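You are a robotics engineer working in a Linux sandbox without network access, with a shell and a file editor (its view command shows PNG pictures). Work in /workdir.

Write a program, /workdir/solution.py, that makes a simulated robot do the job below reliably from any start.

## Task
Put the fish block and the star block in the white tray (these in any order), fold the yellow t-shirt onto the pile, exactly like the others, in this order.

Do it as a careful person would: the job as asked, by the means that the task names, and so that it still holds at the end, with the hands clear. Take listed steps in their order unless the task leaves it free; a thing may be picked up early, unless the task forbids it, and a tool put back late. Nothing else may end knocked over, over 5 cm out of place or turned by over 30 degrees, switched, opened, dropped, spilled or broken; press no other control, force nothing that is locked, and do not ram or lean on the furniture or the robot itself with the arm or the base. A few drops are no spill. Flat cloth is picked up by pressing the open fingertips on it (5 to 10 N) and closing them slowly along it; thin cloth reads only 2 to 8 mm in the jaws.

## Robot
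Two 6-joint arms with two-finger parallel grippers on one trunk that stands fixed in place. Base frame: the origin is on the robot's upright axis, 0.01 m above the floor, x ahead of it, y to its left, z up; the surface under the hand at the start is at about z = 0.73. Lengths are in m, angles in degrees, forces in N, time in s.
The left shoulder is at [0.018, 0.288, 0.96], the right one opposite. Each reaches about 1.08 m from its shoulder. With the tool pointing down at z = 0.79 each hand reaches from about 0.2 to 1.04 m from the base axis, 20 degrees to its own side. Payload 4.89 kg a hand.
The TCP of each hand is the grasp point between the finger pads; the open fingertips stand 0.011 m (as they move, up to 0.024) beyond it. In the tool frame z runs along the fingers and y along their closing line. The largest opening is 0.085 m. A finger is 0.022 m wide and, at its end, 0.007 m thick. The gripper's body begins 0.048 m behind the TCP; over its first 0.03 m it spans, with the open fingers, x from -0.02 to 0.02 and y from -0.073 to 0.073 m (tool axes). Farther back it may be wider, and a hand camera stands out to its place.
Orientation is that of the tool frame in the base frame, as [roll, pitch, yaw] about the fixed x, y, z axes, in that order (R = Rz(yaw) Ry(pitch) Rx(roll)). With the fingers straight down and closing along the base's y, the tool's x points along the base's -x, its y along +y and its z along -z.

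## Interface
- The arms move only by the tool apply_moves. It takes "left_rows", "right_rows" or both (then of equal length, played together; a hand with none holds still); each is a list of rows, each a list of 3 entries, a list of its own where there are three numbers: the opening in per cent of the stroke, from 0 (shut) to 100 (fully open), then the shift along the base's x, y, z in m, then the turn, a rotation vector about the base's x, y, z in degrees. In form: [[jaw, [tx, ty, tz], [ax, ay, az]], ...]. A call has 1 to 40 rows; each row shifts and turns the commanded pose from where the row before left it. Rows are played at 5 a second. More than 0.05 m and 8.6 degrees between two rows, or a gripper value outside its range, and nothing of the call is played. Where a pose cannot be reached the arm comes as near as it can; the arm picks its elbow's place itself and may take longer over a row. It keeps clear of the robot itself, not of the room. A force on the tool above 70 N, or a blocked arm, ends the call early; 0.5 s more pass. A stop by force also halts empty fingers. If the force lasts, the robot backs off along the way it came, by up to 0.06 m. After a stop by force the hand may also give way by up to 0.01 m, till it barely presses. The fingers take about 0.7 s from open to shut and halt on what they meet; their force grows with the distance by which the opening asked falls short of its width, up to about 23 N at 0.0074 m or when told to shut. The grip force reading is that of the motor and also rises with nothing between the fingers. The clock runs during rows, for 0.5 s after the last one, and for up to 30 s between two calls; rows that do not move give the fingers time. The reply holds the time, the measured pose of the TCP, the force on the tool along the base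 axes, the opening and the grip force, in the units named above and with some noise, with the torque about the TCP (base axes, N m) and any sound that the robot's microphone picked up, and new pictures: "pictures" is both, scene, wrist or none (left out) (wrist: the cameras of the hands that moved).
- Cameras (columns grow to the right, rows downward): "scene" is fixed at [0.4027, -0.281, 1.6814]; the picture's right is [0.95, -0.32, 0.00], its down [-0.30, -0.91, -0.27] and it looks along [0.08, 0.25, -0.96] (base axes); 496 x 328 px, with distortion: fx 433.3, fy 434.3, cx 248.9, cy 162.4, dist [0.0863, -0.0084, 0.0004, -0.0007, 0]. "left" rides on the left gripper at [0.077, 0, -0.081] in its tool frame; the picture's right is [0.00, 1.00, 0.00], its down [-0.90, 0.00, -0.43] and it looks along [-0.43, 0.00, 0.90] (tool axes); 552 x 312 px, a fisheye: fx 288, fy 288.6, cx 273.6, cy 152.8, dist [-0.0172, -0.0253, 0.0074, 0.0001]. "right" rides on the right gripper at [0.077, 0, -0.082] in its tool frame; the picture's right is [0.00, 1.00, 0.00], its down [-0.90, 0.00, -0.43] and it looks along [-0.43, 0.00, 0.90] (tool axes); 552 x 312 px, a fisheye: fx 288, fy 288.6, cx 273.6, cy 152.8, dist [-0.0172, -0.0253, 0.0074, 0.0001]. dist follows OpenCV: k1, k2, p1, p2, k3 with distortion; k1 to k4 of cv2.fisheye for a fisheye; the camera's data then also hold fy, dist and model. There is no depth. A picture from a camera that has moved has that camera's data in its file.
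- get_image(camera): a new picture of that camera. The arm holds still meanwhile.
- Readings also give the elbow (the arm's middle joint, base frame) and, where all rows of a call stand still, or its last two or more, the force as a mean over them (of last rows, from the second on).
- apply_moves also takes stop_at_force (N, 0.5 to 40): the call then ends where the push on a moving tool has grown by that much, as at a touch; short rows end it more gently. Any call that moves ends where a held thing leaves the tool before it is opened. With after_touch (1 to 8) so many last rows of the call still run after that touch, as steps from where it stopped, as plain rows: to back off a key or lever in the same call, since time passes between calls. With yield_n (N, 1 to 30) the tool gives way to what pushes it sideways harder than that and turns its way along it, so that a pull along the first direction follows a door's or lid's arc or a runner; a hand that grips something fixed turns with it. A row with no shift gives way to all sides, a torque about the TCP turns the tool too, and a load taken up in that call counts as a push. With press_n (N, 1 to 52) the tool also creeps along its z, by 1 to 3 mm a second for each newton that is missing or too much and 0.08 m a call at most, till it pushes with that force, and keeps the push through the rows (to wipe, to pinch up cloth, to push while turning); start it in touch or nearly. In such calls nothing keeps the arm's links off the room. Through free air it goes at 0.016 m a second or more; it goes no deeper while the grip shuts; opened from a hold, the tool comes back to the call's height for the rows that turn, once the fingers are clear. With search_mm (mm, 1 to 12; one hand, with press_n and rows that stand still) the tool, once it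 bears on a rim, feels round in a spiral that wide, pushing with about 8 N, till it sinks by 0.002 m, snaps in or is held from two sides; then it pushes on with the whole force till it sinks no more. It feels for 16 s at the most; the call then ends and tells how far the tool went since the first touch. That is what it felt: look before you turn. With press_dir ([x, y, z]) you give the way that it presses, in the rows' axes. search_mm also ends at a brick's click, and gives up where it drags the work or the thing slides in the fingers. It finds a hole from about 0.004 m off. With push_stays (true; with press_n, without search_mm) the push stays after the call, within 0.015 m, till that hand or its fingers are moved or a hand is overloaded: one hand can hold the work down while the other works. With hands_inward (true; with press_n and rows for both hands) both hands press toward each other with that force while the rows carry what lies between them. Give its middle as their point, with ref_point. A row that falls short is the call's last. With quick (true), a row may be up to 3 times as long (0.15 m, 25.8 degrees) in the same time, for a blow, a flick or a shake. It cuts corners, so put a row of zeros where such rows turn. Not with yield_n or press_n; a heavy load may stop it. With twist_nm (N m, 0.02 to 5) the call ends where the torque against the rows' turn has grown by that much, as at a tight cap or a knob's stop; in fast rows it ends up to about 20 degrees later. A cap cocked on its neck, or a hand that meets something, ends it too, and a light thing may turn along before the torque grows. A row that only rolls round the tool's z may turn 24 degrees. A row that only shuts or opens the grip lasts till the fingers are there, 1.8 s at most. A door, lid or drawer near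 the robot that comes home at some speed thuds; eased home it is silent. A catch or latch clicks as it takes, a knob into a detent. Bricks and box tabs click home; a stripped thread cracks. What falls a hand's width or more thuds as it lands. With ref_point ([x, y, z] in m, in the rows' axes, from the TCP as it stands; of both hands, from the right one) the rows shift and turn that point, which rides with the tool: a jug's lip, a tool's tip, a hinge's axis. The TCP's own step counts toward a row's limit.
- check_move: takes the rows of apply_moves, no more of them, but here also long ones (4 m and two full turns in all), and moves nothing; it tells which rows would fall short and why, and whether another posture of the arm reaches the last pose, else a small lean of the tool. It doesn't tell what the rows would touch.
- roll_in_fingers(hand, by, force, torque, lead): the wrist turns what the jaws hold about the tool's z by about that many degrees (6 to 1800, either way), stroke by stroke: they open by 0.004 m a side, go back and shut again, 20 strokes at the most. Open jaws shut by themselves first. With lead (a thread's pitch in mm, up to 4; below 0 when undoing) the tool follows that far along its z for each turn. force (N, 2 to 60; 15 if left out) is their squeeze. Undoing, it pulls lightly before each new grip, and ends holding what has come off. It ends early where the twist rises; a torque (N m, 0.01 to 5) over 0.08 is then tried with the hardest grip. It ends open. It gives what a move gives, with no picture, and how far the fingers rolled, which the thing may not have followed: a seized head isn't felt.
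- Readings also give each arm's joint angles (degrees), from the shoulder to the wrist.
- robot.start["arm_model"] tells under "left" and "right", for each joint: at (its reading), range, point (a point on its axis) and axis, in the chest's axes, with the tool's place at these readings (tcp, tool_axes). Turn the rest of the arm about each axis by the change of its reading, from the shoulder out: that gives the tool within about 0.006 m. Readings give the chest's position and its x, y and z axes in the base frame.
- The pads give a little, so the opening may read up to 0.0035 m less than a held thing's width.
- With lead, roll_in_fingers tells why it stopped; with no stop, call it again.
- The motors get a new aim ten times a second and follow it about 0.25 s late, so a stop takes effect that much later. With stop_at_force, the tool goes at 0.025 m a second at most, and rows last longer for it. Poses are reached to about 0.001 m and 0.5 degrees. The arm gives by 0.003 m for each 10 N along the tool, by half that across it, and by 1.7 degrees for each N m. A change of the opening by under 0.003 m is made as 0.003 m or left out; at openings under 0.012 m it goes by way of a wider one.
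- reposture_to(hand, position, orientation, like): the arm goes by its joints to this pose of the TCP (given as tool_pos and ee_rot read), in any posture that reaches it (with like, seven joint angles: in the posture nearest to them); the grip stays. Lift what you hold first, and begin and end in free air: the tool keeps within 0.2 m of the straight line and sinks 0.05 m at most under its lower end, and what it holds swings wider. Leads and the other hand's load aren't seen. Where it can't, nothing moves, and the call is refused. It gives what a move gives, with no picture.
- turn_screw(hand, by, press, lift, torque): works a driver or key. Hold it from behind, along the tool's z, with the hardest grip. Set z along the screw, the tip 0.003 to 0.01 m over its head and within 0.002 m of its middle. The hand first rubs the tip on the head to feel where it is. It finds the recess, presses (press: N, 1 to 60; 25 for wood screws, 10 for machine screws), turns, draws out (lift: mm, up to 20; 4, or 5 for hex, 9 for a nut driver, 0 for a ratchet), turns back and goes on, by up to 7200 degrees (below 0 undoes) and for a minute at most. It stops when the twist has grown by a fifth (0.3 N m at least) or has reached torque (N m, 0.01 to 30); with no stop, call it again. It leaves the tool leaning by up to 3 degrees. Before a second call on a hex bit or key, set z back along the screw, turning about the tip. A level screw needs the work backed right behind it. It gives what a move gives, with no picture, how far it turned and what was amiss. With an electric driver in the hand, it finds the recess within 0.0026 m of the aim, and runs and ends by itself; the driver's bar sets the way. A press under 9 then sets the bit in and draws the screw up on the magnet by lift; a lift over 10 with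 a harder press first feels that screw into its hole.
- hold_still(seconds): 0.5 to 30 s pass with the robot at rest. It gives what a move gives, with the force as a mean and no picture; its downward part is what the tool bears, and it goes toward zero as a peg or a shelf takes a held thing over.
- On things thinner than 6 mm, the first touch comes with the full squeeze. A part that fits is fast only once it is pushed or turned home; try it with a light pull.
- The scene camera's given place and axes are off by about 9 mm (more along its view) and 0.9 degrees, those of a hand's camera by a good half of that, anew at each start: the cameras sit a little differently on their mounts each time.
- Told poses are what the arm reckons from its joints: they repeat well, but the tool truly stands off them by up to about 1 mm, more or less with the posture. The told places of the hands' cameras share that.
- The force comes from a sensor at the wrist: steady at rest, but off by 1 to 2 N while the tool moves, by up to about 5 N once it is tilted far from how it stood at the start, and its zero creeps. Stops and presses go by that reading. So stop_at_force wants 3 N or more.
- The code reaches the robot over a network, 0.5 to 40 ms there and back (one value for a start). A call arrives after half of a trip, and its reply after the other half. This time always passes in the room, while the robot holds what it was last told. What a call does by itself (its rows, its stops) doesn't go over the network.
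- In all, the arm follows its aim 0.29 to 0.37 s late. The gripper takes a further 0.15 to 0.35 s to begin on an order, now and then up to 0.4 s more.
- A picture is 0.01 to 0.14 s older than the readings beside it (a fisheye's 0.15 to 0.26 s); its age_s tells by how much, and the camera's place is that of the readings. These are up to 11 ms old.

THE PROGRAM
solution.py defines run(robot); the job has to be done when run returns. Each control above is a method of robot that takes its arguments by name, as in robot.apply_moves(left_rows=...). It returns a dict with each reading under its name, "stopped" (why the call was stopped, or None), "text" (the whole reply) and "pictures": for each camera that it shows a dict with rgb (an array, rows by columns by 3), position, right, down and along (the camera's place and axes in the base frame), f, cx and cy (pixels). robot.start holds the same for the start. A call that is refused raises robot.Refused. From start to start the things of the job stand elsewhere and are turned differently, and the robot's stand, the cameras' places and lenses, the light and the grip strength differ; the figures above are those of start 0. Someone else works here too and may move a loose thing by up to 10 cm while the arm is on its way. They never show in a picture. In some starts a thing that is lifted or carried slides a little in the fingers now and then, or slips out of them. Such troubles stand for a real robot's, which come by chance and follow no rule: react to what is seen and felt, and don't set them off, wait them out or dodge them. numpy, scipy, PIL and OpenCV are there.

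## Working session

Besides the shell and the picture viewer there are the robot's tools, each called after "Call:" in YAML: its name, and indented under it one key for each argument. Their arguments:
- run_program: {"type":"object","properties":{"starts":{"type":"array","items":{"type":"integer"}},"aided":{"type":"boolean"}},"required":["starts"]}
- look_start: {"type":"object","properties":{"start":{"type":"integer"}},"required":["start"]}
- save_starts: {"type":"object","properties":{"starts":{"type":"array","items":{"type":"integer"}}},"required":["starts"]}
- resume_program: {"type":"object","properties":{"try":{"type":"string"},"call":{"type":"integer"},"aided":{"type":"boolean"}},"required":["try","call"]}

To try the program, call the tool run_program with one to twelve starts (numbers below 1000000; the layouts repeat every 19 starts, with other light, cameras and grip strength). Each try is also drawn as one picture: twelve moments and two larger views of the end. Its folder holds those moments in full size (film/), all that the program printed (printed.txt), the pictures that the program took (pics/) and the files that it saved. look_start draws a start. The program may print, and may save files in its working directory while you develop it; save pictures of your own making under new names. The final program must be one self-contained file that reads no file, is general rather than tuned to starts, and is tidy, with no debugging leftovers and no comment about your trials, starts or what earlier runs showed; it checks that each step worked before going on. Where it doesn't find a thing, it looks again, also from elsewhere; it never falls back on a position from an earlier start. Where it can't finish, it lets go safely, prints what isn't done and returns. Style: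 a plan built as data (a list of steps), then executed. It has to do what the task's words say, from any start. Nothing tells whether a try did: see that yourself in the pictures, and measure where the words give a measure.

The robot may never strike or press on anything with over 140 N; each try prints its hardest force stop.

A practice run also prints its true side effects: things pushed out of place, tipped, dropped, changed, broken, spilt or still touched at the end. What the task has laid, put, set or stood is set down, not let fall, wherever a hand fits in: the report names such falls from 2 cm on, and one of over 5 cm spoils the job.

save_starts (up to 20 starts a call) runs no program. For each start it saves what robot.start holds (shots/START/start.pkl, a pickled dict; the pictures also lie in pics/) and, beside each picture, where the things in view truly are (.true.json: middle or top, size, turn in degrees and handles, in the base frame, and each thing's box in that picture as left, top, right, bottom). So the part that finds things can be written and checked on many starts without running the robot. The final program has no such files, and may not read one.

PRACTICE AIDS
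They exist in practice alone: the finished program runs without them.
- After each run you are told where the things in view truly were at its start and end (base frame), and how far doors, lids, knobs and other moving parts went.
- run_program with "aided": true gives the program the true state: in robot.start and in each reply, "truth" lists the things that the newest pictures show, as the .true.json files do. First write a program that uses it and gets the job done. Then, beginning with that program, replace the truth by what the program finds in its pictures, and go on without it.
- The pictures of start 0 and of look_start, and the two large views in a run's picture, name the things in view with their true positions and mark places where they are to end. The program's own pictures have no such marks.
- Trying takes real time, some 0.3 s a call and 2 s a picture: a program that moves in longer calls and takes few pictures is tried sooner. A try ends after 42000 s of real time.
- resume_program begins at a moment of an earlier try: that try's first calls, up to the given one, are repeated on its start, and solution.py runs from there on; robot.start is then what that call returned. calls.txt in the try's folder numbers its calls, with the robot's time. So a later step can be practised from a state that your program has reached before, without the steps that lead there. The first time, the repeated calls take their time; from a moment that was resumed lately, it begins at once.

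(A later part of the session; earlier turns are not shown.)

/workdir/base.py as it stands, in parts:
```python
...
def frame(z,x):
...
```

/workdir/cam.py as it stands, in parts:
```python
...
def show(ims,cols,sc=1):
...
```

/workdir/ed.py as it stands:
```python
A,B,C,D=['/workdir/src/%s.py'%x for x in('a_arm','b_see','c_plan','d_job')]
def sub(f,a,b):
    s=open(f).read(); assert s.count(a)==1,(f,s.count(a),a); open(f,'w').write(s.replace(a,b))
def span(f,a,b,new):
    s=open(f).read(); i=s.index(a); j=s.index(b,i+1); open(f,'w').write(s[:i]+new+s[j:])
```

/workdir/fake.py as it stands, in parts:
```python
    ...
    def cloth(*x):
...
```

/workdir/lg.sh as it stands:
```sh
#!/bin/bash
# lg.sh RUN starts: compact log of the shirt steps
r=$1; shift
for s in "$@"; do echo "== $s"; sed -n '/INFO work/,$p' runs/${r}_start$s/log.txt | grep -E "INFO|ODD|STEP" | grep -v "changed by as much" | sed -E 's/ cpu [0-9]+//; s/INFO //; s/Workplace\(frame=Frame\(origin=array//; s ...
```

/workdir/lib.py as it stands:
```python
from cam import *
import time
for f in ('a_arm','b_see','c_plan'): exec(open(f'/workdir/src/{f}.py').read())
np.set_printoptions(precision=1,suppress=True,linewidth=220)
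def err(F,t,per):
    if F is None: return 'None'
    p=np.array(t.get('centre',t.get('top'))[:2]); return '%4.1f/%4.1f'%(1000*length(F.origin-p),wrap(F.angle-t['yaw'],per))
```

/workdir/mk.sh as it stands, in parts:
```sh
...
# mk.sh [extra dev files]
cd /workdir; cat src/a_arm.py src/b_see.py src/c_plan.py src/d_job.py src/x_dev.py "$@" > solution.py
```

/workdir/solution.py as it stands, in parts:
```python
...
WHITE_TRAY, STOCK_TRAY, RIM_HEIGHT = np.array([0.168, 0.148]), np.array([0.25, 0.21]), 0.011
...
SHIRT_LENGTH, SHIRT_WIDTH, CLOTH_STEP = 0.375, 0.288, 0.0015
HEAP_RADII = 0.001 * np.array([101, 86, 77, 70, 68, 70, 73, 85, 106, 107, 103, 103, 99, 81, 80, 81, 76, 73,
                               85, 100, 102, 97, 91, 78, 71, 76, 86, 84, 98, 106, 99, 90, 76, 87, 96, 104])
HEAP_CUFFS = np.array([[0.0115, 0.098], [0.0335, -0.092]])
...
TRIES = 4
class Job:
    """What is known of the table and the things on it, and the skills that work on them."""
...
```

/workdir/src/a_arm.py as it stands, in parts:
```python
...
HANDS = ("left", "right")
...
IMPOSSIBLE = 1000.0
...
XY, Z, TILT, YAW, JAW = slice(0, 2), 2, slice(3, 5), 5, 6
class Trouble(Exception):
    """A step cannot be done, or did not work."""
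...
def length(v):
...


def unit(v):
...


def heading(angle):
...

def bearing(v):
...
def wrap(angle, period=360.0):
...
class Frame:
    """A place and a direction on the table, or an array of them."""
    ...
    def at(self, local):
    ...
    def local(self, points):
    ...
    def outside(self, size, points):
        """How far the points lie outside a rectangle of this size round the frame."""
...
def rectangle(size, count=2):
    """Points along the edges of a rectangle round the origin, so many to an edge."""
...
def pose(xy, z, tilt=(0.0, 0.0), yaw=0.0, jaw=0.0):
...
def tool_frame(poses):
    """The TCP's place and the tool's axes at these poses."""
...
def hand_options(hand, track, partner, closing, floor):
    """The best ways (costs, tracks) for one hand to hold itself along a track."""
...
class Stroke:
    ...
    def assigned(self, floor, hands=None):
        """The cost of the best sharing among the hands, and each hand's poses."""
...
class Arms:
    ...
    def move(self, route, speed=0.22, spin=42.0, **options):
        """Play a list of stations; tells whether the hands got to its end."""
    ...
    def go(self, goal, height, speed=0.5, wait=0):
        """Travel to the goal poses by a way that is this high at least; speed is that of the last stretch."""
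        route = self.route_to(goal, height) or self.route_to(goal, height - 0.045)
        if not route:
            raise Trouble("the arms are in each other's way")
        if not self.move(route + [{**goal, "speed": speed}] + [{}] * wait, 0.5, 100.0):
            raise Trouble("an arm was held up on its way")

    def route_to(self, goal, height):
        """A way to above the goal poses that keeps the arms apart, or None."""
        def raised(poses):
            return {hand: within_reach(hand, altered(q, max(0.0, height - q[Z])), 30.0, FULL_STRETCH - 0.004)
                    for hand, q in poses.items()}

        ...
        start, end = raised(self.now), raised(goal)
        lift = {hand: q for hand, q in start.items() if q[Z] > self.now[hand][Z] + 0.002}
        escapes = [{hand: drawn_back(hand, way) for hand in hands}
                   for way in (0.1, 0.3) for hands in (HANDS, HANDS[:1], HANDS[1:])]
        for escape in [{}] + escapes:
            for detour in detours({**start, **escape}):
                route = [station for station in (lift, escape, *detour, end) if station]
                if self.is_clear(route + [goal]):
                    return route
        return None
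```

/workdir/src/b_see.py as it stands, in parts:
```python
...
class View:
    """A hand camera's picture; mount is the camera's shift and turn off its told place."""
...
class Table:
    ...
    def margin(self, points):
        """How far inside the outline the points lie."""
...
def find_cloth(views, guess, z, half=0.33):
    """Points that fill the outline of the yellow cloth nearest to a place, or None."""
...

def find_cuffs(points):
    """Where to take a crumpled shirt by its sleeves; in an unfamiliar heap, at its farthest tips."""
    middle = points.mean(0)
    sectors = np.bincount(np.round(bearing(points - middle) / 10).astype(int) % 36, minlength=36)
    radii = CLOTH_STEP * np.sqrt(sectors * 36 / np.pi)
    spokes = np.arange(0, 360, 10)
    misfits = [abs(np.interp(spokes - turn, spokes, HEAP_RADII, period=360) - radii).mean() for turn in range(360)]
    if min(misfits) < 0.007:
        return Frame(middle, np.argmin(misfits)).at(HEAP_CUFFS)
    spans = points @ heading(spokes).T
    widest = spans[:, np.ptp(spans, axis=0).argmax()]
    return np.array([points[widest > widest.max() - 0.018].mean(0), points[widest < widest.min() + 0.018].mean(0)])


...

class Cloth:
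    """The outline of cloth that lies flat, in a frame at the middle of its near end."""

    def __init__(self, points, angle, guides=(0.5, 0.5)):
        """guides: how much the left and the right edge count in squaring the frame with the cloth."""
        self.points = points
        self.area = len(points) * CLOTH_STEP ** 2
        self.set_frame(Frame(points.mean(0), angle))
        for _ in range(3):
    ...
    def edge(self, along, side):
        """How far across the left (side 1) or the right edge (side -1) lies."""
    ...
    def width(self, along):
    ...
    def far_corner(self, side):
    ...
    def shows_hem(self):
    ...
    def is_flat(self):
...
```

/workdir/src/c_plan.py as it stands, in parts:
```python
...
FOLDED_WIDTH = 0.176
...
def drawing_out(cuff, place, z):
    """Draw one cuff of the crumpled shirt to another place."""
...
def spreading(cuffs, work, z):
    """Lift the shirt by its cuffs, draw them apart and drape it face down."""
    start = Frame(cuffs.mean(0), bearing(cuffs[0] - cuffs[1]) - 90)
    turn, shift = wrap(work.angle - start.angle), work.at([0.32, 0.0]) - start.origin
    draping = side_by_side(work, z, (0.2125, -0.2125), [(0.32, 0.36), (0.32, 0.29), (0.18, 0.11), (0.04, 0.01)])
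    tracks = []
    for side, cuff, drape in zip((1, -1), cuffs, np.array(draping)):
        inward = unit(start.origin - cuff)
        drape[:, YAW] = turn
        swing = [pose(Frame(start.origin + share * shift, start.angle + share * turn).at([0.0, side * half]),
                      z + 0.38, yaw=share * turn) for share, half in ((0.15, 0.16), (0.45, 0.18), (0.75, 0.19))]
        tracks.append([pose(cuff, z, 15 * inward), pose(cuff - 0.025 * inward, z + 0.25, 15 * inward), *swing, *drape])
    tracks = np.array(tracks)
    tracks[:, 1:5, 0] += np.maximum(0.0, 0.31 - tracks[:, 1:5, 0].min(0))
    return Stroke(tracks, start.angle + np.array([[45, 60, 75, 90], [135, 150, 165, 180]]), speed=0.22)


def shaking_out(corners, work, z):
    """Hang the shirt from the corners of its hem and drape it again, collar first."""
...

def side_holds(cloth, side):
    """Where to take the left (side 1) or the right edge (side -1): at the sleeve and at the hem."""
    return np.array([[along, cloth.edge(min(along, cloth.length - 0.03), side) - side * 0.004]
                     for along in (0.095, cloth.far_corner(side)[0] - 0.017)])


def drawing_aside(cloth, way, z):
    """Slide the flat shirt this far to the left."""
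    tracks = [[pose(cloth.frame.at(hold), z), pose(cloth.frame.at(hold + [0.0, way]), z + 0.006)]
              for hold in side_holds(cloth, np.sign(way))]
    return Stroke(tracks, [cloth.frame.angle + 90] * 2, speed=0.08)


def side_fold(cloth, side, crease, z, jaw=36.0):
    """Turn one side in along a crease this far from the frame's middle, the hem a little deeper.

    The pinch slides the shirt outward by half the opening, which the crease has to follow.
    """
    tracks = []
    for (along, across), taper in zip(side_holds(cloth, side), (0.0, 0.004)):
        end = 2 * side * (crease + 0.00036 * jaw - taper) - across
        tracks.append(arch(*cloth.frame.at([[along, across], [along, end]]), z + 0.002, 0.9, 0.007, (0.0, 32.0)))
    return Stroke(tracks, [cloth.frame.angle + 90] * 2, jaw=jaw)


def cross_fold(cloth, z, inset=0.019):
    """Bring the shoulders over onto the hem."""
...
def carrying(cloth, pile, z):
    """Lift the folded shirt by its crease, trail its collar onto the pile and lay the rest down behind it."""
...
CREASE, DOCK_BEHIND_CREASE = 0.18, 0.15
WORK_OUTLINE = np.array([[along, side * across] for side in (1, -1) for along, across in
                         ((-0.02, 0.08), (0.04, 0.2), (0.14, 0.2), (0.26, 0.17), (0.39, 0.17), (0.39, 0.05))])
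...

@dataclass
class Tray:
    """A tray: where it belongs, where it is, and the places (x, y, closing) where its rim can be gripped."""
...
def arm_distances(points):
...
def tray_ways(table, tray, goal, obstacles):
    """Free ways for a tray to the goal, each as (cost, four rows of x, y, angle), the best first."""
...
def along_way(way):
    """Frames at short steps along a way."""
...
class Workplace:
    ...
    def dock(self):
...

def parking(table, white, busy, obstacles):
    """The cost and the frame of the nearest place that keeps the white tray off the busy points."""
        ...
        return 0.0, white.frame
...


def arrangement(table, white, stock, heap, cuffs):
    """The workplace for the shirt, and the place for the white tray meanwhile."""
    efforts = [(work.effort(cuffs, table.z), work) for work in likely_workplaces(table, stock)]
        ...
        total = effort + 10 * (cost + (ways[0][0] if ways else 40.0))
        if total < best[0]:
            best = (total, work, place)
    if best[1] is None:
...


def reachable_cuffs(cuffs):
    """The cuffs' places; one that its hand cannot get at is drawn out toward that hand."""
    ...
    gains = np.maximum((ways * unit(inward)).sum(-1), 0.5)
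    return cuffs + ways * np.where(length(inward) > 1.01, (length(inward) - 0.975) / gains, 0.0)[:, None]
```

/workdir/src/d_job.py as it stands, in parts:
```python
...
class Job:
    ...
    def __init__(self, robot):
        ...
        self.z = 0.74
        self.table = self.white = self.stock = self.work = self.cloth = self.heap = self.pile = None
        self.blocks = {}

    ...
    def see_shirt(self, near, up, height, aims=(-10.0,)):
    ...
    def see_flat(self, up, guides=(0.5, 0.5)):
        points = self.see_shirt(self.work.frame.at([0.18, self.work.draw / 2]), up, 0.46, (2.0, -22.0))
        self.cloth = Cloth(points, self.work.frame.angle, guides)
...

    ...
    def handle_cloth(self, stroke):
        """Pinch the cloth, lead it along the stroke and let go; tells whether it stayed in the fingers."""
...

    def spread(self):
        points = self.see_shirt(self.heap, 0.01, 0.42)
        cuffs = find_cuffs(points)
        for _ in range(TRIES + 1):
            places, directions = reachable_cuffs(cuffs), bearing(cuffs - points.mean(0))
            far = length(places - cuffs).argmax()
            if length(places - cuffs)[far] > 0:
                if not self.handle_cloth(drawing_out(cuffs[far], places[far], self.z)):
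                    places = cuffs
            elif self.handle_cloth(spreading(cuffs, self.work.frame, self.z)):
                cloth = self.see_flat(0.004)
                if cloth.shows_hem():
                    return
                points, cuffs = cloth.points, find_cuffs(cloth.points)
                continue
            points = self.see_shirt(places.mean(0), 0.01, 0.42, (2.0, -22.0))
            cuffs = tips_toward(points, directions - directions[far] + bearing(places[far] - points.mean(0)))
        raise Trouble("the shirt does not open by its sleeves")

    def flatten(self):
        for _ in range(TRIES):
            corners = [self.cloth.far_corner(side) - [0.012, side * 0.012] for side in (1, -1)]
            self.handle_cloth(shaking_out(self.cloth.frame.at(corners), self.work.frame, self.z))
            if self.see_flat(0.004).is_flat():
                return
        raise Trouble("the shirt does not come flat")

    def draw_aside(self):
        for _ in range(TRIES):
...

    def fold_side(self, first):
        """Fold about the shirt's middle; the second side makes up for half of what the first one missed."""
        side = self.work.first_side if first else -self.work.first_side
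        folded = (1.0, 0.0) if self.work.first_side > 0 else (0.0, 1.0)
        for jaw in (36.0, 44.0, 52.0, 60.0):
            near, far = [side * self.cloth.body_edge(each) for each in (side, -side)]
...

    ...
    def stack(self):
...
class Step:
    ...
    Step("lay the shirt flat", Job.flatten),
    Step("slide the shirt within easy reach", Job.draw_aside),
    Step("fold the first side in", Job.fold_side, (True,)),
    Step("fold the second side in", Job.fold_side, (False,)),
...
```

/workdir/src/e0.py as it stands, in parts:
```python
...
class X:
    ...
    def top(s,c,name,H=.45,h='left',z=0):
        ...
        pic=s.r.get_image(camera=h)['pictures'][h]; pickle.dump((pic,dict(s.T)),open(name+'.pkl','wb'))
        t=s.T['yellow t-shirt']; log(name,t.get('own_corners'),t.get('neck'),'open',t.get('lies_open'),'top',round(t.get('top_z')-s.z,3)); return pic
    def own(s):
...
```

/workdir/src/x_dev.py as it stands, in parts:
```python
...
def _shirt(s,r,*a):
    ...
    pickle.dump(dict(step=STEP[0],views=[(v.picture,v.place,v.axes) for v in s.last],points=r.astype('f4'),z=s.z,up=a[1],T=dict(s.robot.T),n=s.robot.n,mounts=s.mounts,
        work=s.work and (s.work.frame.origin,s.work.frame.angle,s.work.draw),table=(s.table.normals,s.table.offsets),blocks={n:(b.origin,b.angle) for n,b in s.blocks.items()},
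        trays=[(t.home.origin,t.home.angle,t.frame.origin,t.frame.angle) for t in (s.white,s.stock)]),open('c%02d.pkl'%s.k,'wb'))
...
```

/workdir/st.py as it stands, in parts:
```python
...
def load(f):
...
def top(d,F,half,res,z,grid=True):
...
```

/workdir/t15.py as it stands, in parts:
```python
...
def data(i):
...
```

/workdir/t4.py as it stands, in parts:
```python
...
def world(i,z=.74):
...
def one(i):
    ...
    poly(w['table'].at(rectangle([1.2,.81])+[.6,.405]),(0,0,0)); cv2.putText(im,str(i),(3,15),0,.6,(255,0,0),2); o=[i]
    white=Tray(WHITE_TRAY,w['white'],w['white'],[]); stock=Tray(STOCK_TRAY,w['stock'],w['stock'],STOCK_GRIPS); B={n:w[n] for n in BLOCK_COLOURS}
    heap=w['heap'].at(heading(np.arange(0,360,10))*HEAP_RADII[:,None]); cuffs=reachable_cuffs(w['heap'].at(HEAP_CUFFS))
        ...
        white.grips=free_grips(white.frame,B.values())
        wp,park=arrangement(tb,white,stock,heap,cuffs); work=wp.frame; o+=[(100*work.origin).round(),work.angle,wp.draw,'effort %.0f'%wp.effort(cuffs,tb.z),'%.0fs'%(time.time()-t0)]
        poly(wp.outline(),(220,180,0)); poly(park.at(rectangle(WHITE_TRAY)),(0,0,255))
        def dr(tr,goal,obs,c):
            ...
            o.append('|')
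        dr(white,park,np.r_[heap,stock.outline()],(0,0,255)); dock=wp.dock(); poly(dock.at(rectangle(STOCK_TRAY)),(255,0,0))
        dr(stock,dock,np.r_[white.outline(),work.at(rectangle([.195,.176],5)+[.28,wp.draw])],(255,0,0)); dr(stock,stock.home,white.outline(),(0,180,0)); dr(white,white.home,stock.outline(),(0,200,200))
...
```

View /workdir/view/z.png

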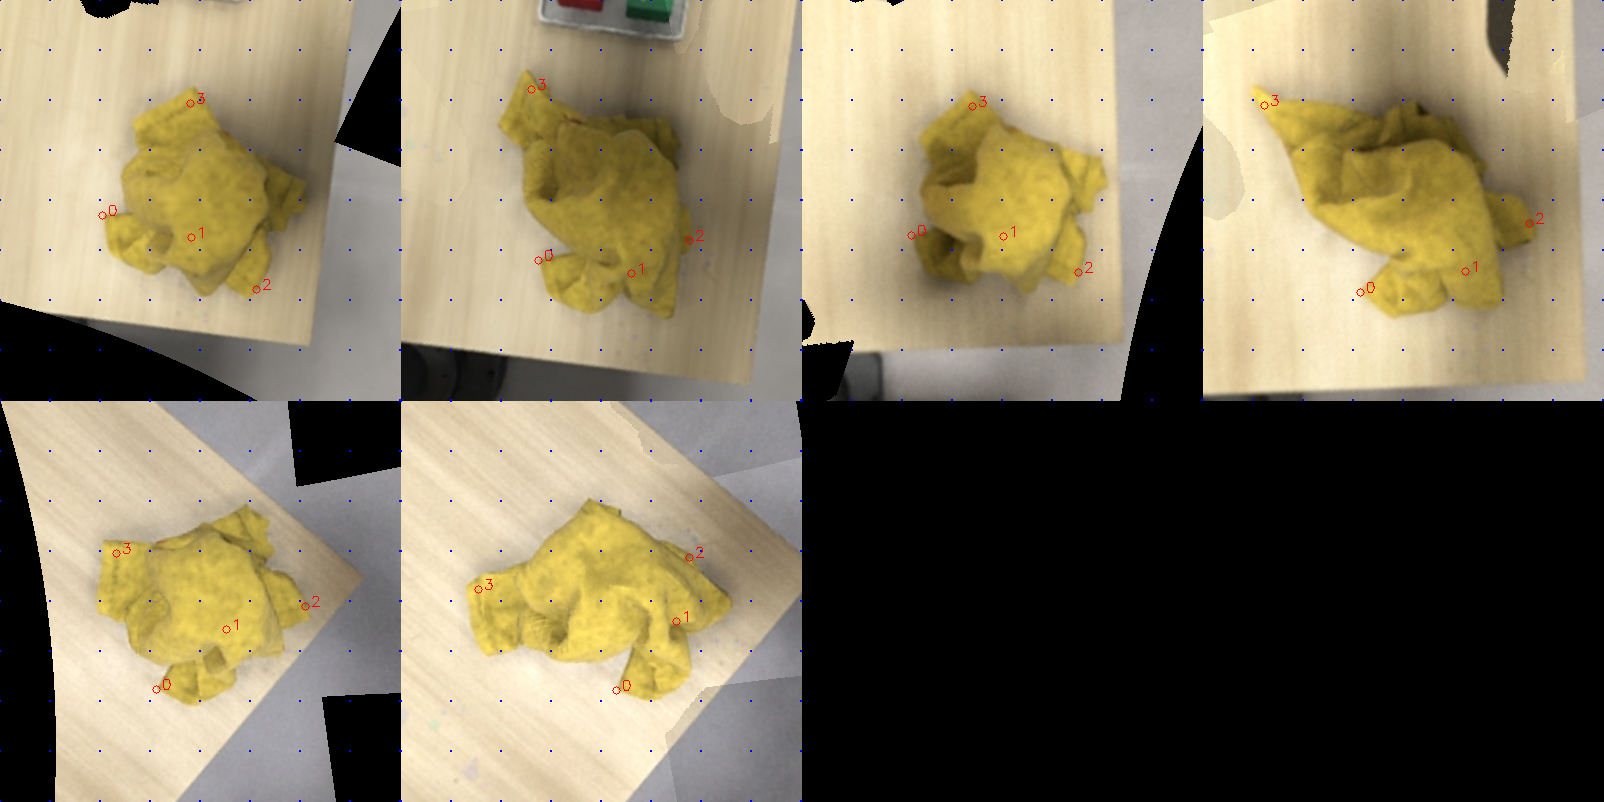

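```bash
cd /workdir && ./lg.sh 026 10 6 | cut -c1-330; python st.py 026 10 6 -k 'spread|flat' -c 5 -r .0016 -H .26
```

```text
== 10
work ([.5 , .12]), angle=(-45.0)), draw=.0)
  [spread shirt];pinch r .036@0;pinch l .024@19 r .06@15;flat L .345 A .076 [.066 .296 .311 .275 .189 .045] ang -24.6;pinch l .028@15 r .032@15;flat L .272 A .081 [.437 .394 .292 .282 .008 .008] ang -2.3
  [lay shirt flat];pinch l .068@0 r .032@1;flat L .374 A .109 [.169 .291 .358 .289 .289 .284] ang 1.3
  [fold first side in];pinch l .02@0 r .02@0;flat L .376 A .088 [.164 .222 .271 .235 .231 .228] ang .5
  [fold second side in];pinch l .024@0 r .032@0;flat L .377 A .065 [.161 .172 .179 .178 .175 .169] ang .0
  [fold shirt across];pinch l .028@26 r .02@26
  [lay shirt on pile];pinch l .076@0 r .076@0
== 6
work ([.66, .  ]), angle=(-105.0)), draw=.0)
  [spread shirt];pinch r .031@0;pinch l .028@23 r .02@15;flat L .275 A .084 [.433 .395 .295 .287 .206 .206] ang 1.2
  [lay shirt flat];pinch r .028@0 l .031@0;flat L .377 A .110 [.172 .309 .353 .29  .282 .273] ang 2.1
  [fold first side in];pinch l .02@0 r .025@0;flat L .377 A .092 [.171 .244 .281 .246 .243 .239] ang 1.3
  [fold second side in];pinch l .031@2 r .025@0;flat L .379 A .067 [.166 .176 .179 .179 .178 .175] ang 2.3
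  [fold shirt across];pinch r .028@26 l .025@26
  [lay shirt on pile];pinch r .076@8 l .064@8
```

View /workdir/view/z.png

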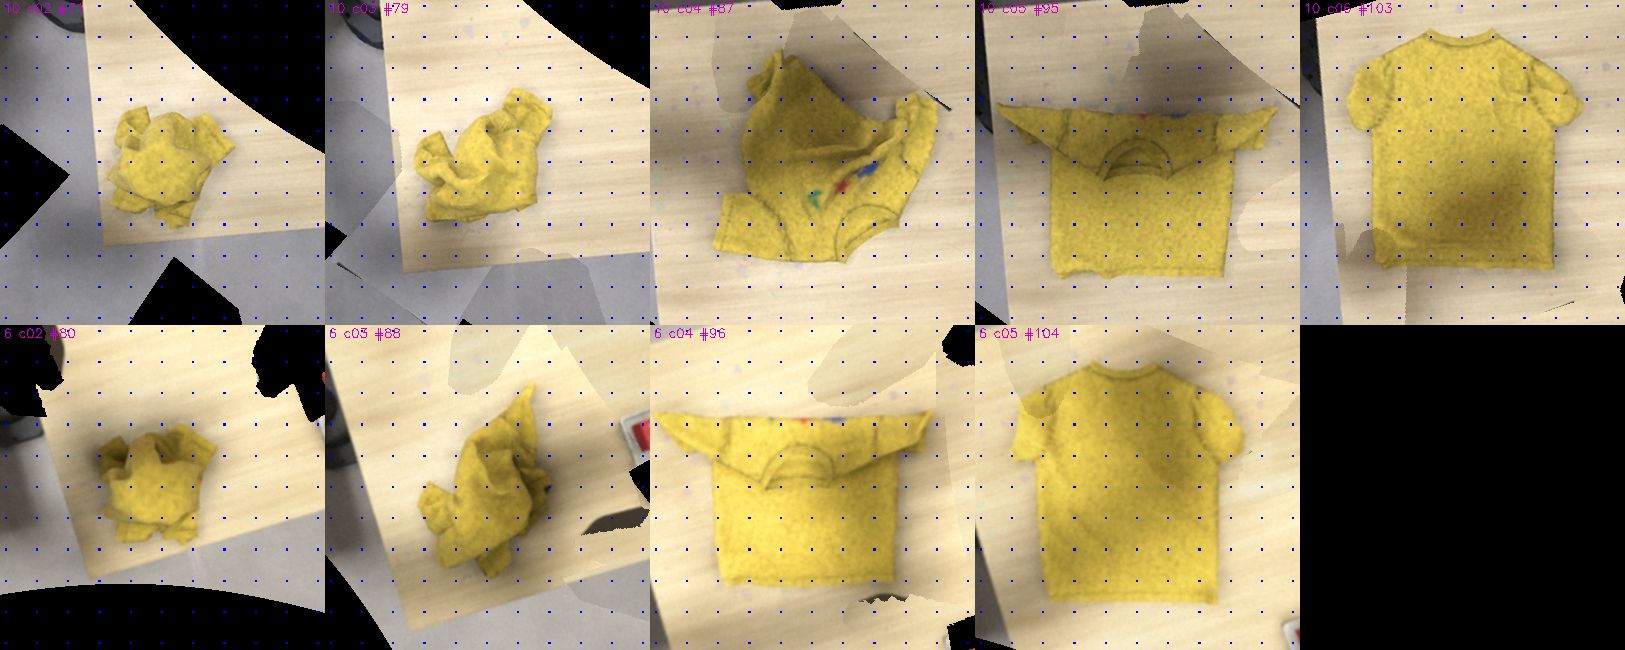

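```bash
cd /workdir && python - <<'E'
from ed import *
# ---- no draw
span(C,'def drawing_aside','def side_fold','')
span(C,'def side_holds','def side_fold','')
sub(C,'''    for (along, across), taper in zip(side_holds(cloth, side), (0.0, 0.004)):
''','''    for along, taper in ((0.095, 0.0), (cloth.far_corner(side)[0] - 0.017, 0.004)):
        across = cloth.edge(min(along, cloth.length - 0.03), side) - side * 0.004
''')
span(C,'@dataclass\nclass Workplace','def parking','''def dock_of(work):
    """Where the pile will stand when a shirt that was spread in this frame is laid on it."""
    return Frame(work.at([CREASE - DOCK_BEHIND_CREASE, 0.0]), work.angle)


def near_side(work):
    """The side of the shirt, 1 for left or -1 for right, that lies nearer to the robot."""
    return 1 if work.local([0.0, 0.0])[1] > 0 else -1


def planned_shape(work, first, last, width):
    return work.at(rectangle([last - first, width], 40) + [(first + last) / 2, 0.0])


def effort(work, cuffs, z):
    """How awkward all the strokes are for a shirt that is spread in this frame and lies just as planned."""
    body, sleeves, strip, packet = [planned_shape(work, *each) for each in (
        (0.0, 0.37, 0.29), (0.05, 0.14, 0.35), (0.0, 0.37, 0.17), (CREASE, 0.37, 0.17))]
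    flat, strip, packet = [Cloth(points, work.angle) for points in (np.r_[body, sleeves], strip, packet)]
    total = 0.0
    for stroke in (cross_fold(strip, z), carrying(packet, dock_of(work), z),
                   side_fold(flat, 1, FOLDED_WIDTH / 2, z), side_fold(flat, -1, FOLDED_WIDTH / 2, z),
                   shaking_out(work.at([[0.3, 0.13], [0.3, -0.13]]), work, z), spreading(cuffs, work, z)):
        if total < IMPOSSIBLE:
            total += stroke.assigned(z)[0]
    return total


def likely_workplaces(table, stock):
    """Frames to spread the shirt in: on the table, off the pile, and in easy reach of both hands."""
    places = np.stack(np.meshgrid(np.arange(0.3, 1.0, 0.02), np.arange(-0.7, 0.7, 0.02)), -1).reshape(-1, 2)
    found = []
    for angle in np.arange(-180.0, 180.0, 7.5):
        works = Frame(places, np.full(len(places), angle))
        outline = works.at(WORK_OUTLINE)
        room = np.minimum(table.margin(outline), stock.frame.outside(stock.size, outline) - 0.02).min(-1)
        cost = 0.5 * np.maximum(0.045 - room, 0) + IMPOSSIBLE * (room < 0.015)
        for pair in map(works.at, WORK_HOLDS):
            strain = np.maximum(abs(arm_distances(pair) - 0.6) - 0.18, 0) ** 2
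            cost += np.minimum(strain[:, 0, 0] + strain[:, 1, 1], strain[:, 0, 1] + strain[:, 1, 0])
            cost += IMPOSSIBLE * (pair[..., 0].min(-1) < 0.33)
        found.append((cost.min(), Frame(places[cost.argmin()], angle)))
    return [work for cost, work in sorted(found, key=lambda each: each[0])[:40] if cost < IMPOSSIBLE]


''')
span(C,'WORK_OUTLINE =','STOCK_GRIPS','''SHIRT_ROOM = np.array([(-0.02, 0.08), (0.04, 0.2), (0.14, 0.2), (0.26, 0.17), (0.39, 0.17), (0.39, 0.05)])
WORK_OUTLINE = np.r_[SHIRT_ROOM, SHIRT_ROOM * [1, -1], rectangle(STOCK_TRAY, 3) + [CREASE - DOCK_BEHIND_CREASE, 0]]
WORK_HOLDS = [((-0.04, 0.07), (-0.04, -0.07)), ((0.35, 0.07), (0.35, -0.07)),
              ((0.1, 0.18), (0.35, 0.14)), ((0.1, -0.18), (0.35, -0.14))]
''')
span(C,'    """The workplace for the shirt, and','        if total < best[0]:\n            best = (total, work','''    """The frame to spread the shirt in, and the place for the white tray meanwhile."""
    efforts = [(effort(work, cuffs, table.z), work) for work in likely_workplaces(table, stock)]
    best = (IMPOSSIBLE, None, None)
    for strain, work in sorted(efforts, key=lambda each: each[0])[:14]:
        if strain + 8 >= best[0]:
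            break
        ways = tray_ways(table, stock, dock_of(work), planned_shape(work, CREASE, 0.37, 0.2)[::7])
        outline = work.at(WORK_OUTLINE)
        busy = [outline, (outline + outline.mean(0)) / 2]
        busy += [along_way(way).at(rectangle(stock.size, 3)).reshape(-1, 2) for _, way in ways[:1]]
        busy += [cuffs + 0.03 * unit(cuffs - cuffs[::-1])]
        cost, place = parking(table, white, np.concatenate(busy), np.r_[heap, stock.outline()])
        total = strain + 10 * (cost + (ways[0][0] if ways else 40.0))
''')
sub(C,'np.where(length(inward) > 1.01, (length(inward) - 0.975) / gains, 0.0)','np.where(length(inward) > 1.035, (length(inward) - 1.02) / gains, 0.0)')
s=open(D).read().replace('self.work.frame','self.work').replace('self.work.draw / 2','0.0'); open(D,'w').write(s)
span(D,'    def draw_aside','    def fold_side','')
sub(D,'    Step("slide the shirt within easy reach", Job.draw_aside),\n','')
sub(D,'''        side = self.work.first_side if first else -self.work.first_side
        folded = (1.0, 0.0) if self.work.first_side > 0 else (0.0, 1.0)
''','''        side = near_side(self.work) * (1 if first else -1)
        folded = (1.0, 0.0) if near_side(self.work) > 0 else (0.0, 1.0)
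''')
# ---- re-routing
span(A,'        route = self.route_to(goal, height) or','        def raised(poses)','''        for skipped in (0, 3, 8):
            routes = itertools.chain(self.routes_to(goal, height), self.routes_to(goal, height - 0.045))
            route = next(itertools.islice(routes, skipped, None), None)
            if route is None:
                break
            if self.move(route + [{**goal, "speed": speed}] + [{}] * wait, 0.5, 100.0):
                return
            if self.reply["stopped"]:
                raise Trouble("an arm was held up on its way")
        raise Trouble("the arms are in each other's way")

    def routes_to(self, goal, height):
        """Ways to above the goal poses that keep the arms apart, the simplest first."""
''')
sub(A,'''                    return route
        return None
''','''                    yield route
''')
# ---- cuffs
span(B,'def find_cuffs','class Cloth','''def find_cuffs(points, directions=None):
    """Where to take a crumpled shirt by its sleeves.

    In an unfamiliar heap: at its tips in the given directions from its middle, else at the two farthest apart.
    """
    out, spokes = points - points.mean(0), np.arange(0, 360, 10)
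    radii = CLOTH_STEP * np.sqrt(np.bincount(np.round(bearing(out) / 10).astype(int) % 36, minlength=36) * 36 / np.pi)
    misfits = [abs(np.interp(spokes - turn, spokes, HEAP_RADII, period=360) - radii).mean() for turn in range(360)]
    if min(misfits) < (0.007 if directions is None else 0.004):
        return Frame(points.mean(0), np.argmin(misfits)).at(HEAP_CUFFS)
    if directions is None:
        spans = points @ heading(spokes).T
        widest = spans[:, np.ptp(spans, axis=0).argmax()]
        tips = points[[widest.argmax(), widest.argmin()]]
    else:
        tips = points[(length(out) * (abs(wrap(bearing(out) - directions[:, None])) < 13)).argmax(-1)]
    return np.array([points[length(points - tip) < 0.02].mean(0) for tip in tips])


''')
sub('src/x_dev.py','(s.work.frame.origin,s.work.frame.angle,s.work.draw)','(s.work.origin,s.work.angle,0)')
sub('src/x_dev.py','s.work.frame.angle','s.work.angle')
s=open('t4.py').read().replace('work=wp.frame','work=wp').replace(",wp.draw,'effort %.0f'%wp.effort(cuffs,tb.z)",",'effort %.0f'%effort(wp,cuffs,tb.z)").replace('wp.outline()','wp.at(WORK_OUTLINE)').replace('wp.dock()','dock_of(wp)').replace('wp.draw','0'); open('t4.py','w').write(s)
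E
OMP_NUM_THREADS=1 python t4.py; python - <<'E'
from t15 import *
cal=pickle.load(open('cal.pkl','rb')); o=[]
for i in GS+DS:
    d=data(i); M,z,K=cal[i]
    for h,P in d['heap'].items():
        if not P: continue
        points=find_cloth([View(P[0],M[h],K[h])],np.array(d['T']['yellow t-shirt']['centre'][:2]),z+.01)
        out, spokes = points - points.mean(0), np.arange(0, 360, 10)
        radii = CLOTH_STEP * np.sqrt(np.bincount(np.round(bearing(out) / 10).astype(int) % 36, minlength=36) * 36 / np.pi)
        m=np.array([abs(np.interp(spokes - turn, spokes, HEAP_RADII, period=360) - radii).mean() for turn in range(360)]); o.append('%.1f/%.0f'%(1000*m.min(),1000*m[abs(wrap(np.arange(360)-m.argmin()))>25].min()))
print(*o)
E
```

```text
0 [ 80. -12.] -157.5 effort 44 8s r0/0 | r0/4 | r0/-4 | r0/0 |
1 [56. 34.] -60.0 effort 67 8s l36/0 | l0/-36 | l0/36 | l40/0 |
2 [80. -8.] 150.0 effort 53 11s l0/0 | r42/0 r0/-96 | r4/96 r38/0 | l0/0 |
3 there is no room on the table where both hands can fold
4 [46. 24.] -37.5 effort 46 13s l0/0 | l0/-26 | l0/26 | l0/0 |
5 [44. 10.] -30.0 effort 38 15s r0/0 | l0/41 | l0/-41 | r0/0 |
6 [66.  0.] -105.0 effort 65 12s r0/0 | r4/-52 | r4/52 | r0/0 |
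7 [ 80. -14.] -157.5 effort 49 7s l0/0 | r0/-27 | r0/27 | l0/0 |
8 [48. 22.] -52.5 effort 45 14s r10/0 | l0/-4 | l0/4 | r12/0 |
9 [54. 32.] -52.5 effort 68 9s l10/0 | l0/-29 | l0/29 | l12/0 |
10 [50. 12.] -45.0 effort 51 12s l4/0 | l0/-7 | l0/7 | l6/0 |
11 [ 80. -14.] -157.5 effort 49 8s r0/0 | r0/20 | r0/-20 | r0/0 |
12 [48. 26.] -52.5 effort 50 14s r0/0 | l0/-4 | l2/4 | r2/0 |
13 [78. -2.] -157.5 effort 37 15s l0/0 | r0/-10 | r0/10 | l0/0 |
14 [ 82. -12.] -165.0 effort 43 11s r0/0 | r0/-13 | r0/13 | r2/0 |
15 [76. -6.] 142.5 effort 46 13s l0/0 | r6/-102 | r4/102 | l0/0 |
16 [ 80. -12.] -165.0 effort 39 12s r2/0 | r0/-28 | r0/28 | l0/0 |
17 [56. 30.] -60.0 effort 57 11s l14/0 | l6/11 | l4/-11 | l16/0 |
18 [ 78. -12.] -165.0 effort 37 9s r2/0 | r0/-50 | r0/50 | l0/0 |
40 [56. 38.] -67.5 effort 64 11s l0/0 | l0/-44 | l0/44 | l0/0 |
48 [76. 34.] -75.0 effort 238 3s l0/0 | a tray is out of reach, or its way is not free
64 [78. 22.] 165.0 effort 77 7s l0/0 | l30/0 l0/-110 | l0/110 l28/0 | l0/0 |
72 [72. 10.] -165.0 effort 39 9s r0/0 | l0/-94 | l0/94 | r0/0 |
22 [ 76. -20.] 165.0 effort 170 8s r0/0 | r2/-88 | r0/88 | r0/0 |
29 [ 76. -12.] 97.5 effort 84 10s l0/0 | a tray is out of reach, or its way is not free
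2.0/11 1.7/11 2.1/11 1.8/11 2.1/11 2.4/11 1.8/11 1.9/11 1.5/10 1.5/10 1.1/11 1.3/10 1.7/11 1.4/11 1.8/11 1.6/11 1.9/11 2.1/11 1.2/10 1.1/11 1.7/11 1.4/11 1.4/11 1.5/11 1.8/11 1.5/11 2.3/12 1.2/10 1.9/11 1.8/10 2.2/10 1.8/11 1.2/11 1.6/10 1.7/11 1.5/10 1.5/11 1.6/11 1.7/11 1.7/11 1.7/11
```

View /workdir/view/z.png

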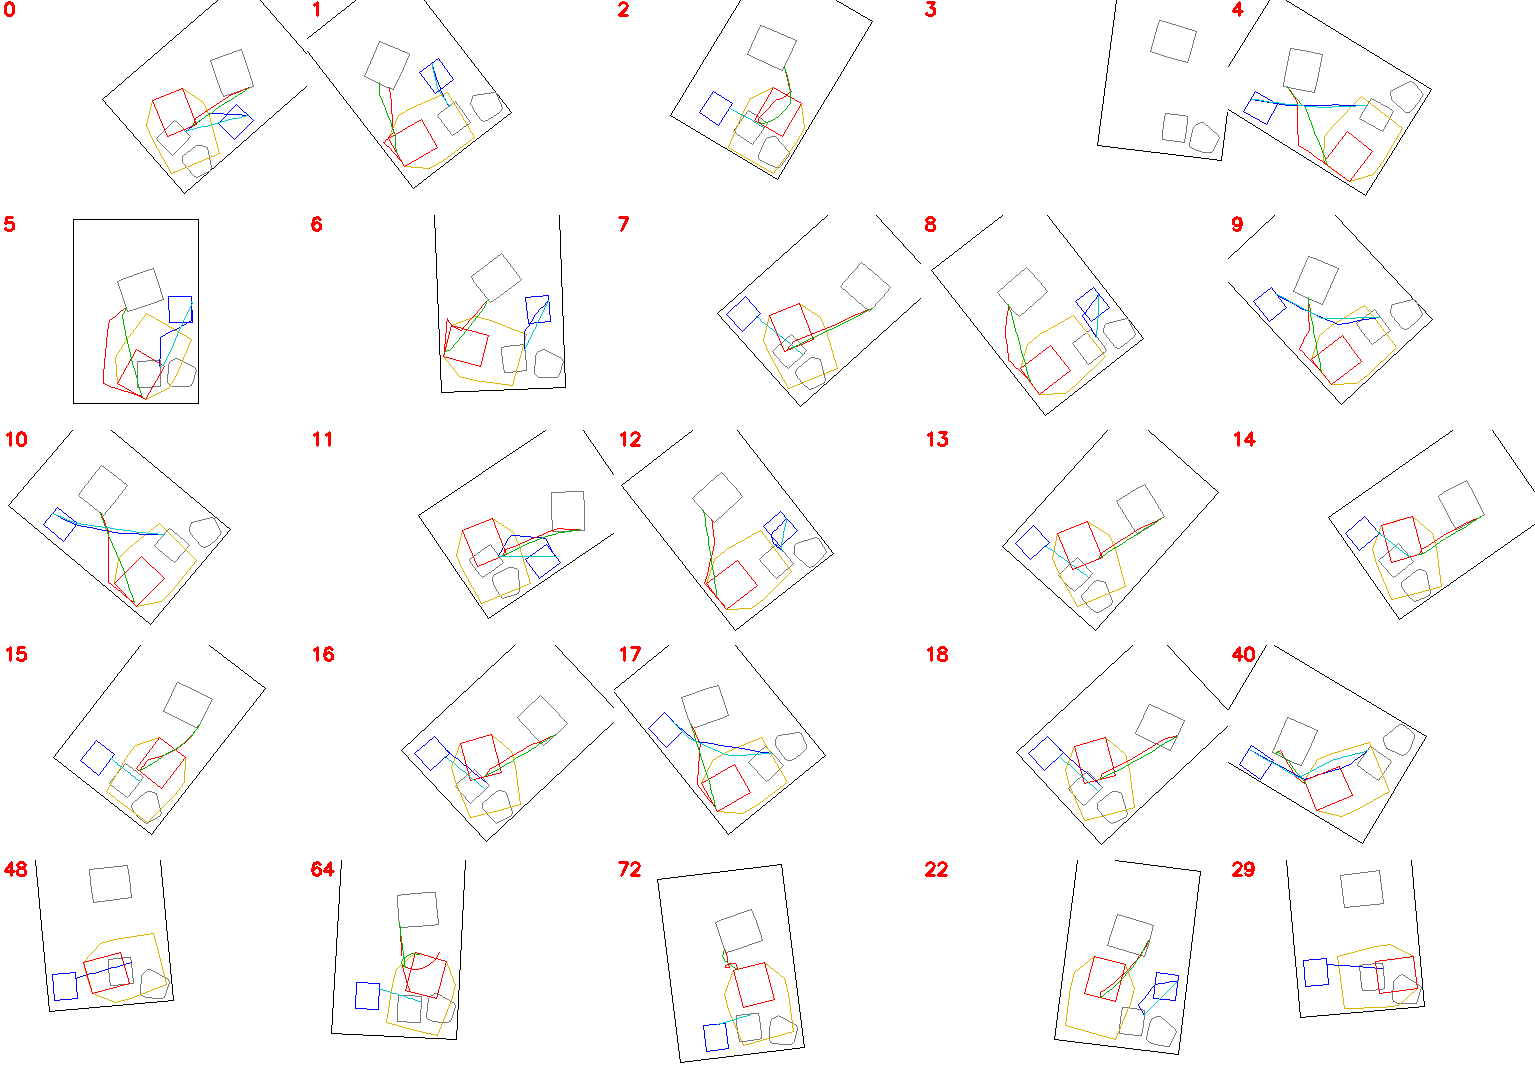

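```bash
cd /workdir && python - <<'E'
from ed import *
sub(B,'(0.007 if directions is None else 0.004)','0.0045')
E
cat > t16.py <<'E'
from t4 import *
np.set_printoptions(precision=2)
for i,works in((22,[(44,-22,15),(46,-14,0),(66,0,-105),(76,-20,165)]),(10,[(50,12,-45)]),(6,[(66,0,-105)])):
  w,tb=world(i); z=.74
  c0=w['heap'].at(HEAP_CUFFS); print(i,arm_distances(c0).ravel())
  for cuffs in(c0,reachable_cuffs(c0)):
    print(' ',cuffs.ravel())
    for x,y,a in works:
        s=spreading(cuffs,Frame(np.array([x,y])/100,a),z); o=[]
        for order in(HANDS,HANDS[::-1]):
            c,P=s.assigned(z,order); tr=np.array(s.tracks)
            o+=['%.0f'%c,[int(hand_options(*e,z)[0].min()) for e in zip(order,tr,tr[::-1],s.closing)]]+['%s%.0f/%.0f'%(h[0],length(t[0,TILT]),np.degrees(np.arcsin(abs(tool_frame(t[0])[1][2,1])))) for h,t in (P or {}).items()]
        print('    ',a,*o)
E
OMP_NUM_THREADS=1 python t16.py
```

```text
22 [1.05 0.44 1.05 0.3 ]
  [ 0.48 -0.55  0.3  -0.6 ]
     15 1000 [1048, 1002] 1000 [9, 80]
     0 1000 [1047, 1002] 1000 [9, 80]
     -105 1000 [1049, 1001] 1000 [8, 104]
     165 1000 [1050, 1003] 1000 [8, 105]
  [ 0.5 -0.5  0.3 -0.6]
     15 1000 [21, 1002] 1000 [9, 100]
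     0 1000 [21, 1002] 1000 [9, 100]
     -105 1000 [23, 1001] 1000 [8, 99]
     165 1000 [24, 1003] 116 [8, 100] r15/11 l45/27
10 [1.07 0.85 1.15 0.77]
  [ 0.89 -0.25  0.83 -0.43]
     -45 55 [52, 1] l49/5 r15/0 1000 [10, 1112]
  [ 0.87 -0.2   0.83 -0.43]
     -45 16 [13, 2] l30/5 r15/0 1000 [10, 1109]
6 [1.11 0.57 1.12 0.45]
  [ 0.62 -0.53  0.46 -0.63]
     -105 1000 [1087, 1] 1000 [8, 1116]
  [ 0.65 -0.42  0.46 -0.63]
     -105 24 [21, 1] l33/3 r15/0 1000 [9, 1112]
```

```bash
cd /workdir && python - <<'E'
from ed import *
sub(C,'''        drape[:, YAW] = turn
''','''        lean = inward * np.interp(arm_distances(cuff).min(), (0.3, 0.42), (-5.0, 15.0))
        drape[:, YAW] = turn
''')
sub(C,'pose(cuff, z, 15 * inward), pose(cuff - 0.025 * inward, z + 0.25, 15 * inward)','pose(cuff, z, lean), pose(cuff - 0.025 * inward, z + 0.25, lean)')
span(D,'    def spread(self)','    def fold_side','''    def spread(self):
        points = self.see_shirt(self.heap, 0.01, 0.42)
        cuffs = find_cuffs(points)
        for _ in range(2 * TRIES):
            places, directions = reachable_cuffs(cuffs), bearing(cuffs - points.mean(0))
            far = length(places - cuffs).argmax()
            if length(places - cuffs)[far] > 0:
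                if not self.handle_cloth(drawing_out(cuffs[far], places[far], self.z)):
                    places = cuffs
            elif self.handle_cloth(spreading(cuffs, self.work, self.z)):
                cloth = self.see_flat(0.004)
                if cloth.shows_hem():
                    return
                points, cuffs = cloth.points, find_cuffs(cloth.points)
                continue
            points = self.see_shirt(places.mean(0), 0.01, 0.42, (2.0, -22.0))
            cuffs = find_cuffs(points, directions - directions[far] + bearing(places[far] - points.mean(0)))
        raise Trouble("the shirt does not open by its sleeves")

    def flatten(self):
        for _ in range(TRIES):
            corners = [self.cloth.far_corner(side) - [0.012, side * 0.012] for side in (1, -1)]
            self.handle_cloth(shaking_out(self.cloth.frame.at(corners), self.work, self.z))
            if self.see_flat(0.004).is_flat():
                return
        raise Trouble("the shirt does not come flat")

''')
E
OMP_NUM_THREADS=1 python t16.py; python st.py 026 -k 'on the pile' -c 5 -r .0009 -H .15
```

```text
22 [1.05 0.44 1.05 0.3 ]
  [ 0.48 -0.55  0.3  -0.6 ]
     15 1000 [1048, 2] 1000 [9, 87]
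     0 1000 [1047, 1] 1000 [9, 86]
     -105 1000 [1049, 1] 1000 [8, 81]
     165 1000 [1050, 3] 1000 [8, 83]
  [ 0.5 -0.5  0.3 -0.6]
     15 24 [21, 2] l32/0 r5/3 1000 [9, 96]
     0 23 [21, 1] l32/0 r5/3 1000 [9, 96]
     -105 25 [23, 1] l32/0 r5/0 1000 [8, 94]
     165 1000 [24, 3] 124 [8, 96] r15/11 l39/35
10 [1.07 0.85 1.15 0.77]
  [ 0.89 -0.25  0.83 -0.43]
     -45 55 [52, 1] l49/5 r15/0 1000 [10, 1112]
  [ 0.87 -0.2   0.83 -0.43]
     -45 16 [13, 2] l30/5 r15/0 1000 [10, 1109]
6 [1.11 0.57 1.12 0.45]
  [ 0.62 -0.53  0.46 -0.63]
     -105 1000 [1087, 1] 1000 [8, 1116]
  [ 0.65 -0.42  0.46 -0.63]
     -105 24 [21, 1] l33/3 r15/0 1000 [9, 1112]
```

View /workdir/view/z.png

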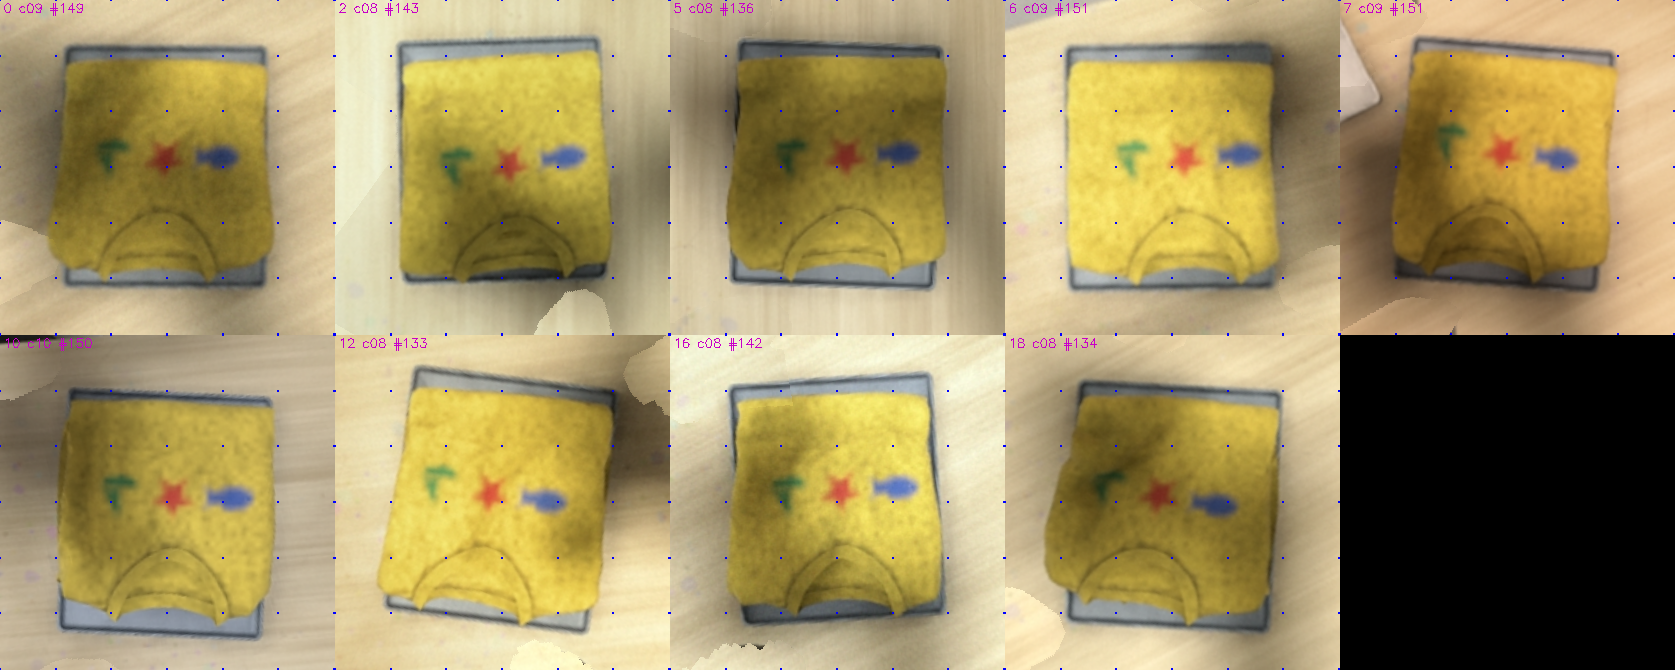

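```bash
cd /workdir && cat > fin.py <<'E'
# fin.py RUN: widths along the packet before and after the carry, and the truth at the end
from st import *
np.set_printoptions(precision=0)
R=sys.argv[1]; ims=[]
for s in sorted((f.split('start')[1] for f in glob.glob(f'runs/{R}_start*')),key=int):
    fs=sorted(glob.glob(f'runs/{R}_start{s}/c*.pkl'))
    if not fs or 'pile' not in pickle.load(open(fs[-1],'rb'))['step']: continue
    o=[s]
    for f in fs[-2:]:
        d=load(f); c=Cloth(d['points'].astype(float),d['work'][1]); o+=['L %.0f'%(1000*c.length),1000*np.array([c.width(a) for a in(.02,.06,.1,.14,.16)]),'box %.0f'%(1000*np.ptp(c.local[:,1]))]
        if f==fs[-2]: im,_=top(d,Frame(c.points.mean(0),c.frame.angle),.14,.0009,d['z']+d['up']); cv2.putText(im,s,(3,12),0,.42,(200,0,200),1); ims.append(im)
    t=d['T'].get('yellow t-shirt')
    if t: o+=[{k:v for k,v in t.items() if k in('size','lies_open')}]; 
    print(*o)
show(ims,5)
E
python fin.py 026
```

```text
0 L 194 [184. 182. 178. 173. 164.] box 185 L 188 [179. 181. 187. 200. 202.] box 203 {'lies_open': 0.31}
2 L 183 [181. 176. 172. 163. 163.] box 182 L 194 [177. 179. 183. 187. 190.] box 191 {'lies_open': 0.3}
5 L 175 [191. 183. 182. 177. 174.] box 191 L 191 [186. 182. 188. 194. 192.] box 195 {'lies_open': 0.3}
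6 L 178 [186. 179. 178. 175. 173.] box 187 L 189 [184. 180. 182. 184. 187.] box 189 {'lies_open': 0.29}
7 L 170 [188. 181. 179. 172. 165.] box 189 L 192 [182. 184. 188. 195. 194.] box 196 {'lies_open': 0.3}
10 L 172 [188. 186. 182. 170. 165.] box 191 L 189 [186. 190. 192. 189. 188.] box 194 {'lies_open': 0.3}
12 L 180 [184. 180. 180. 178. 174.] box 184 L 195 [183. 187. 189. 195. 195.] box 199 {'lies_open': 0.3}
16 L 177 [173. 169. 171. 170. 167.] box 173 L 189 [170. 172. 184. 190. 190.] box 192 {'lies_open': 0.29}
18 L 186 [175. 181. 184. 183. 179.] box 188 L 191 [175. 187. 198. 203. 202.] box 206 {'lies_open': 0.31}
```

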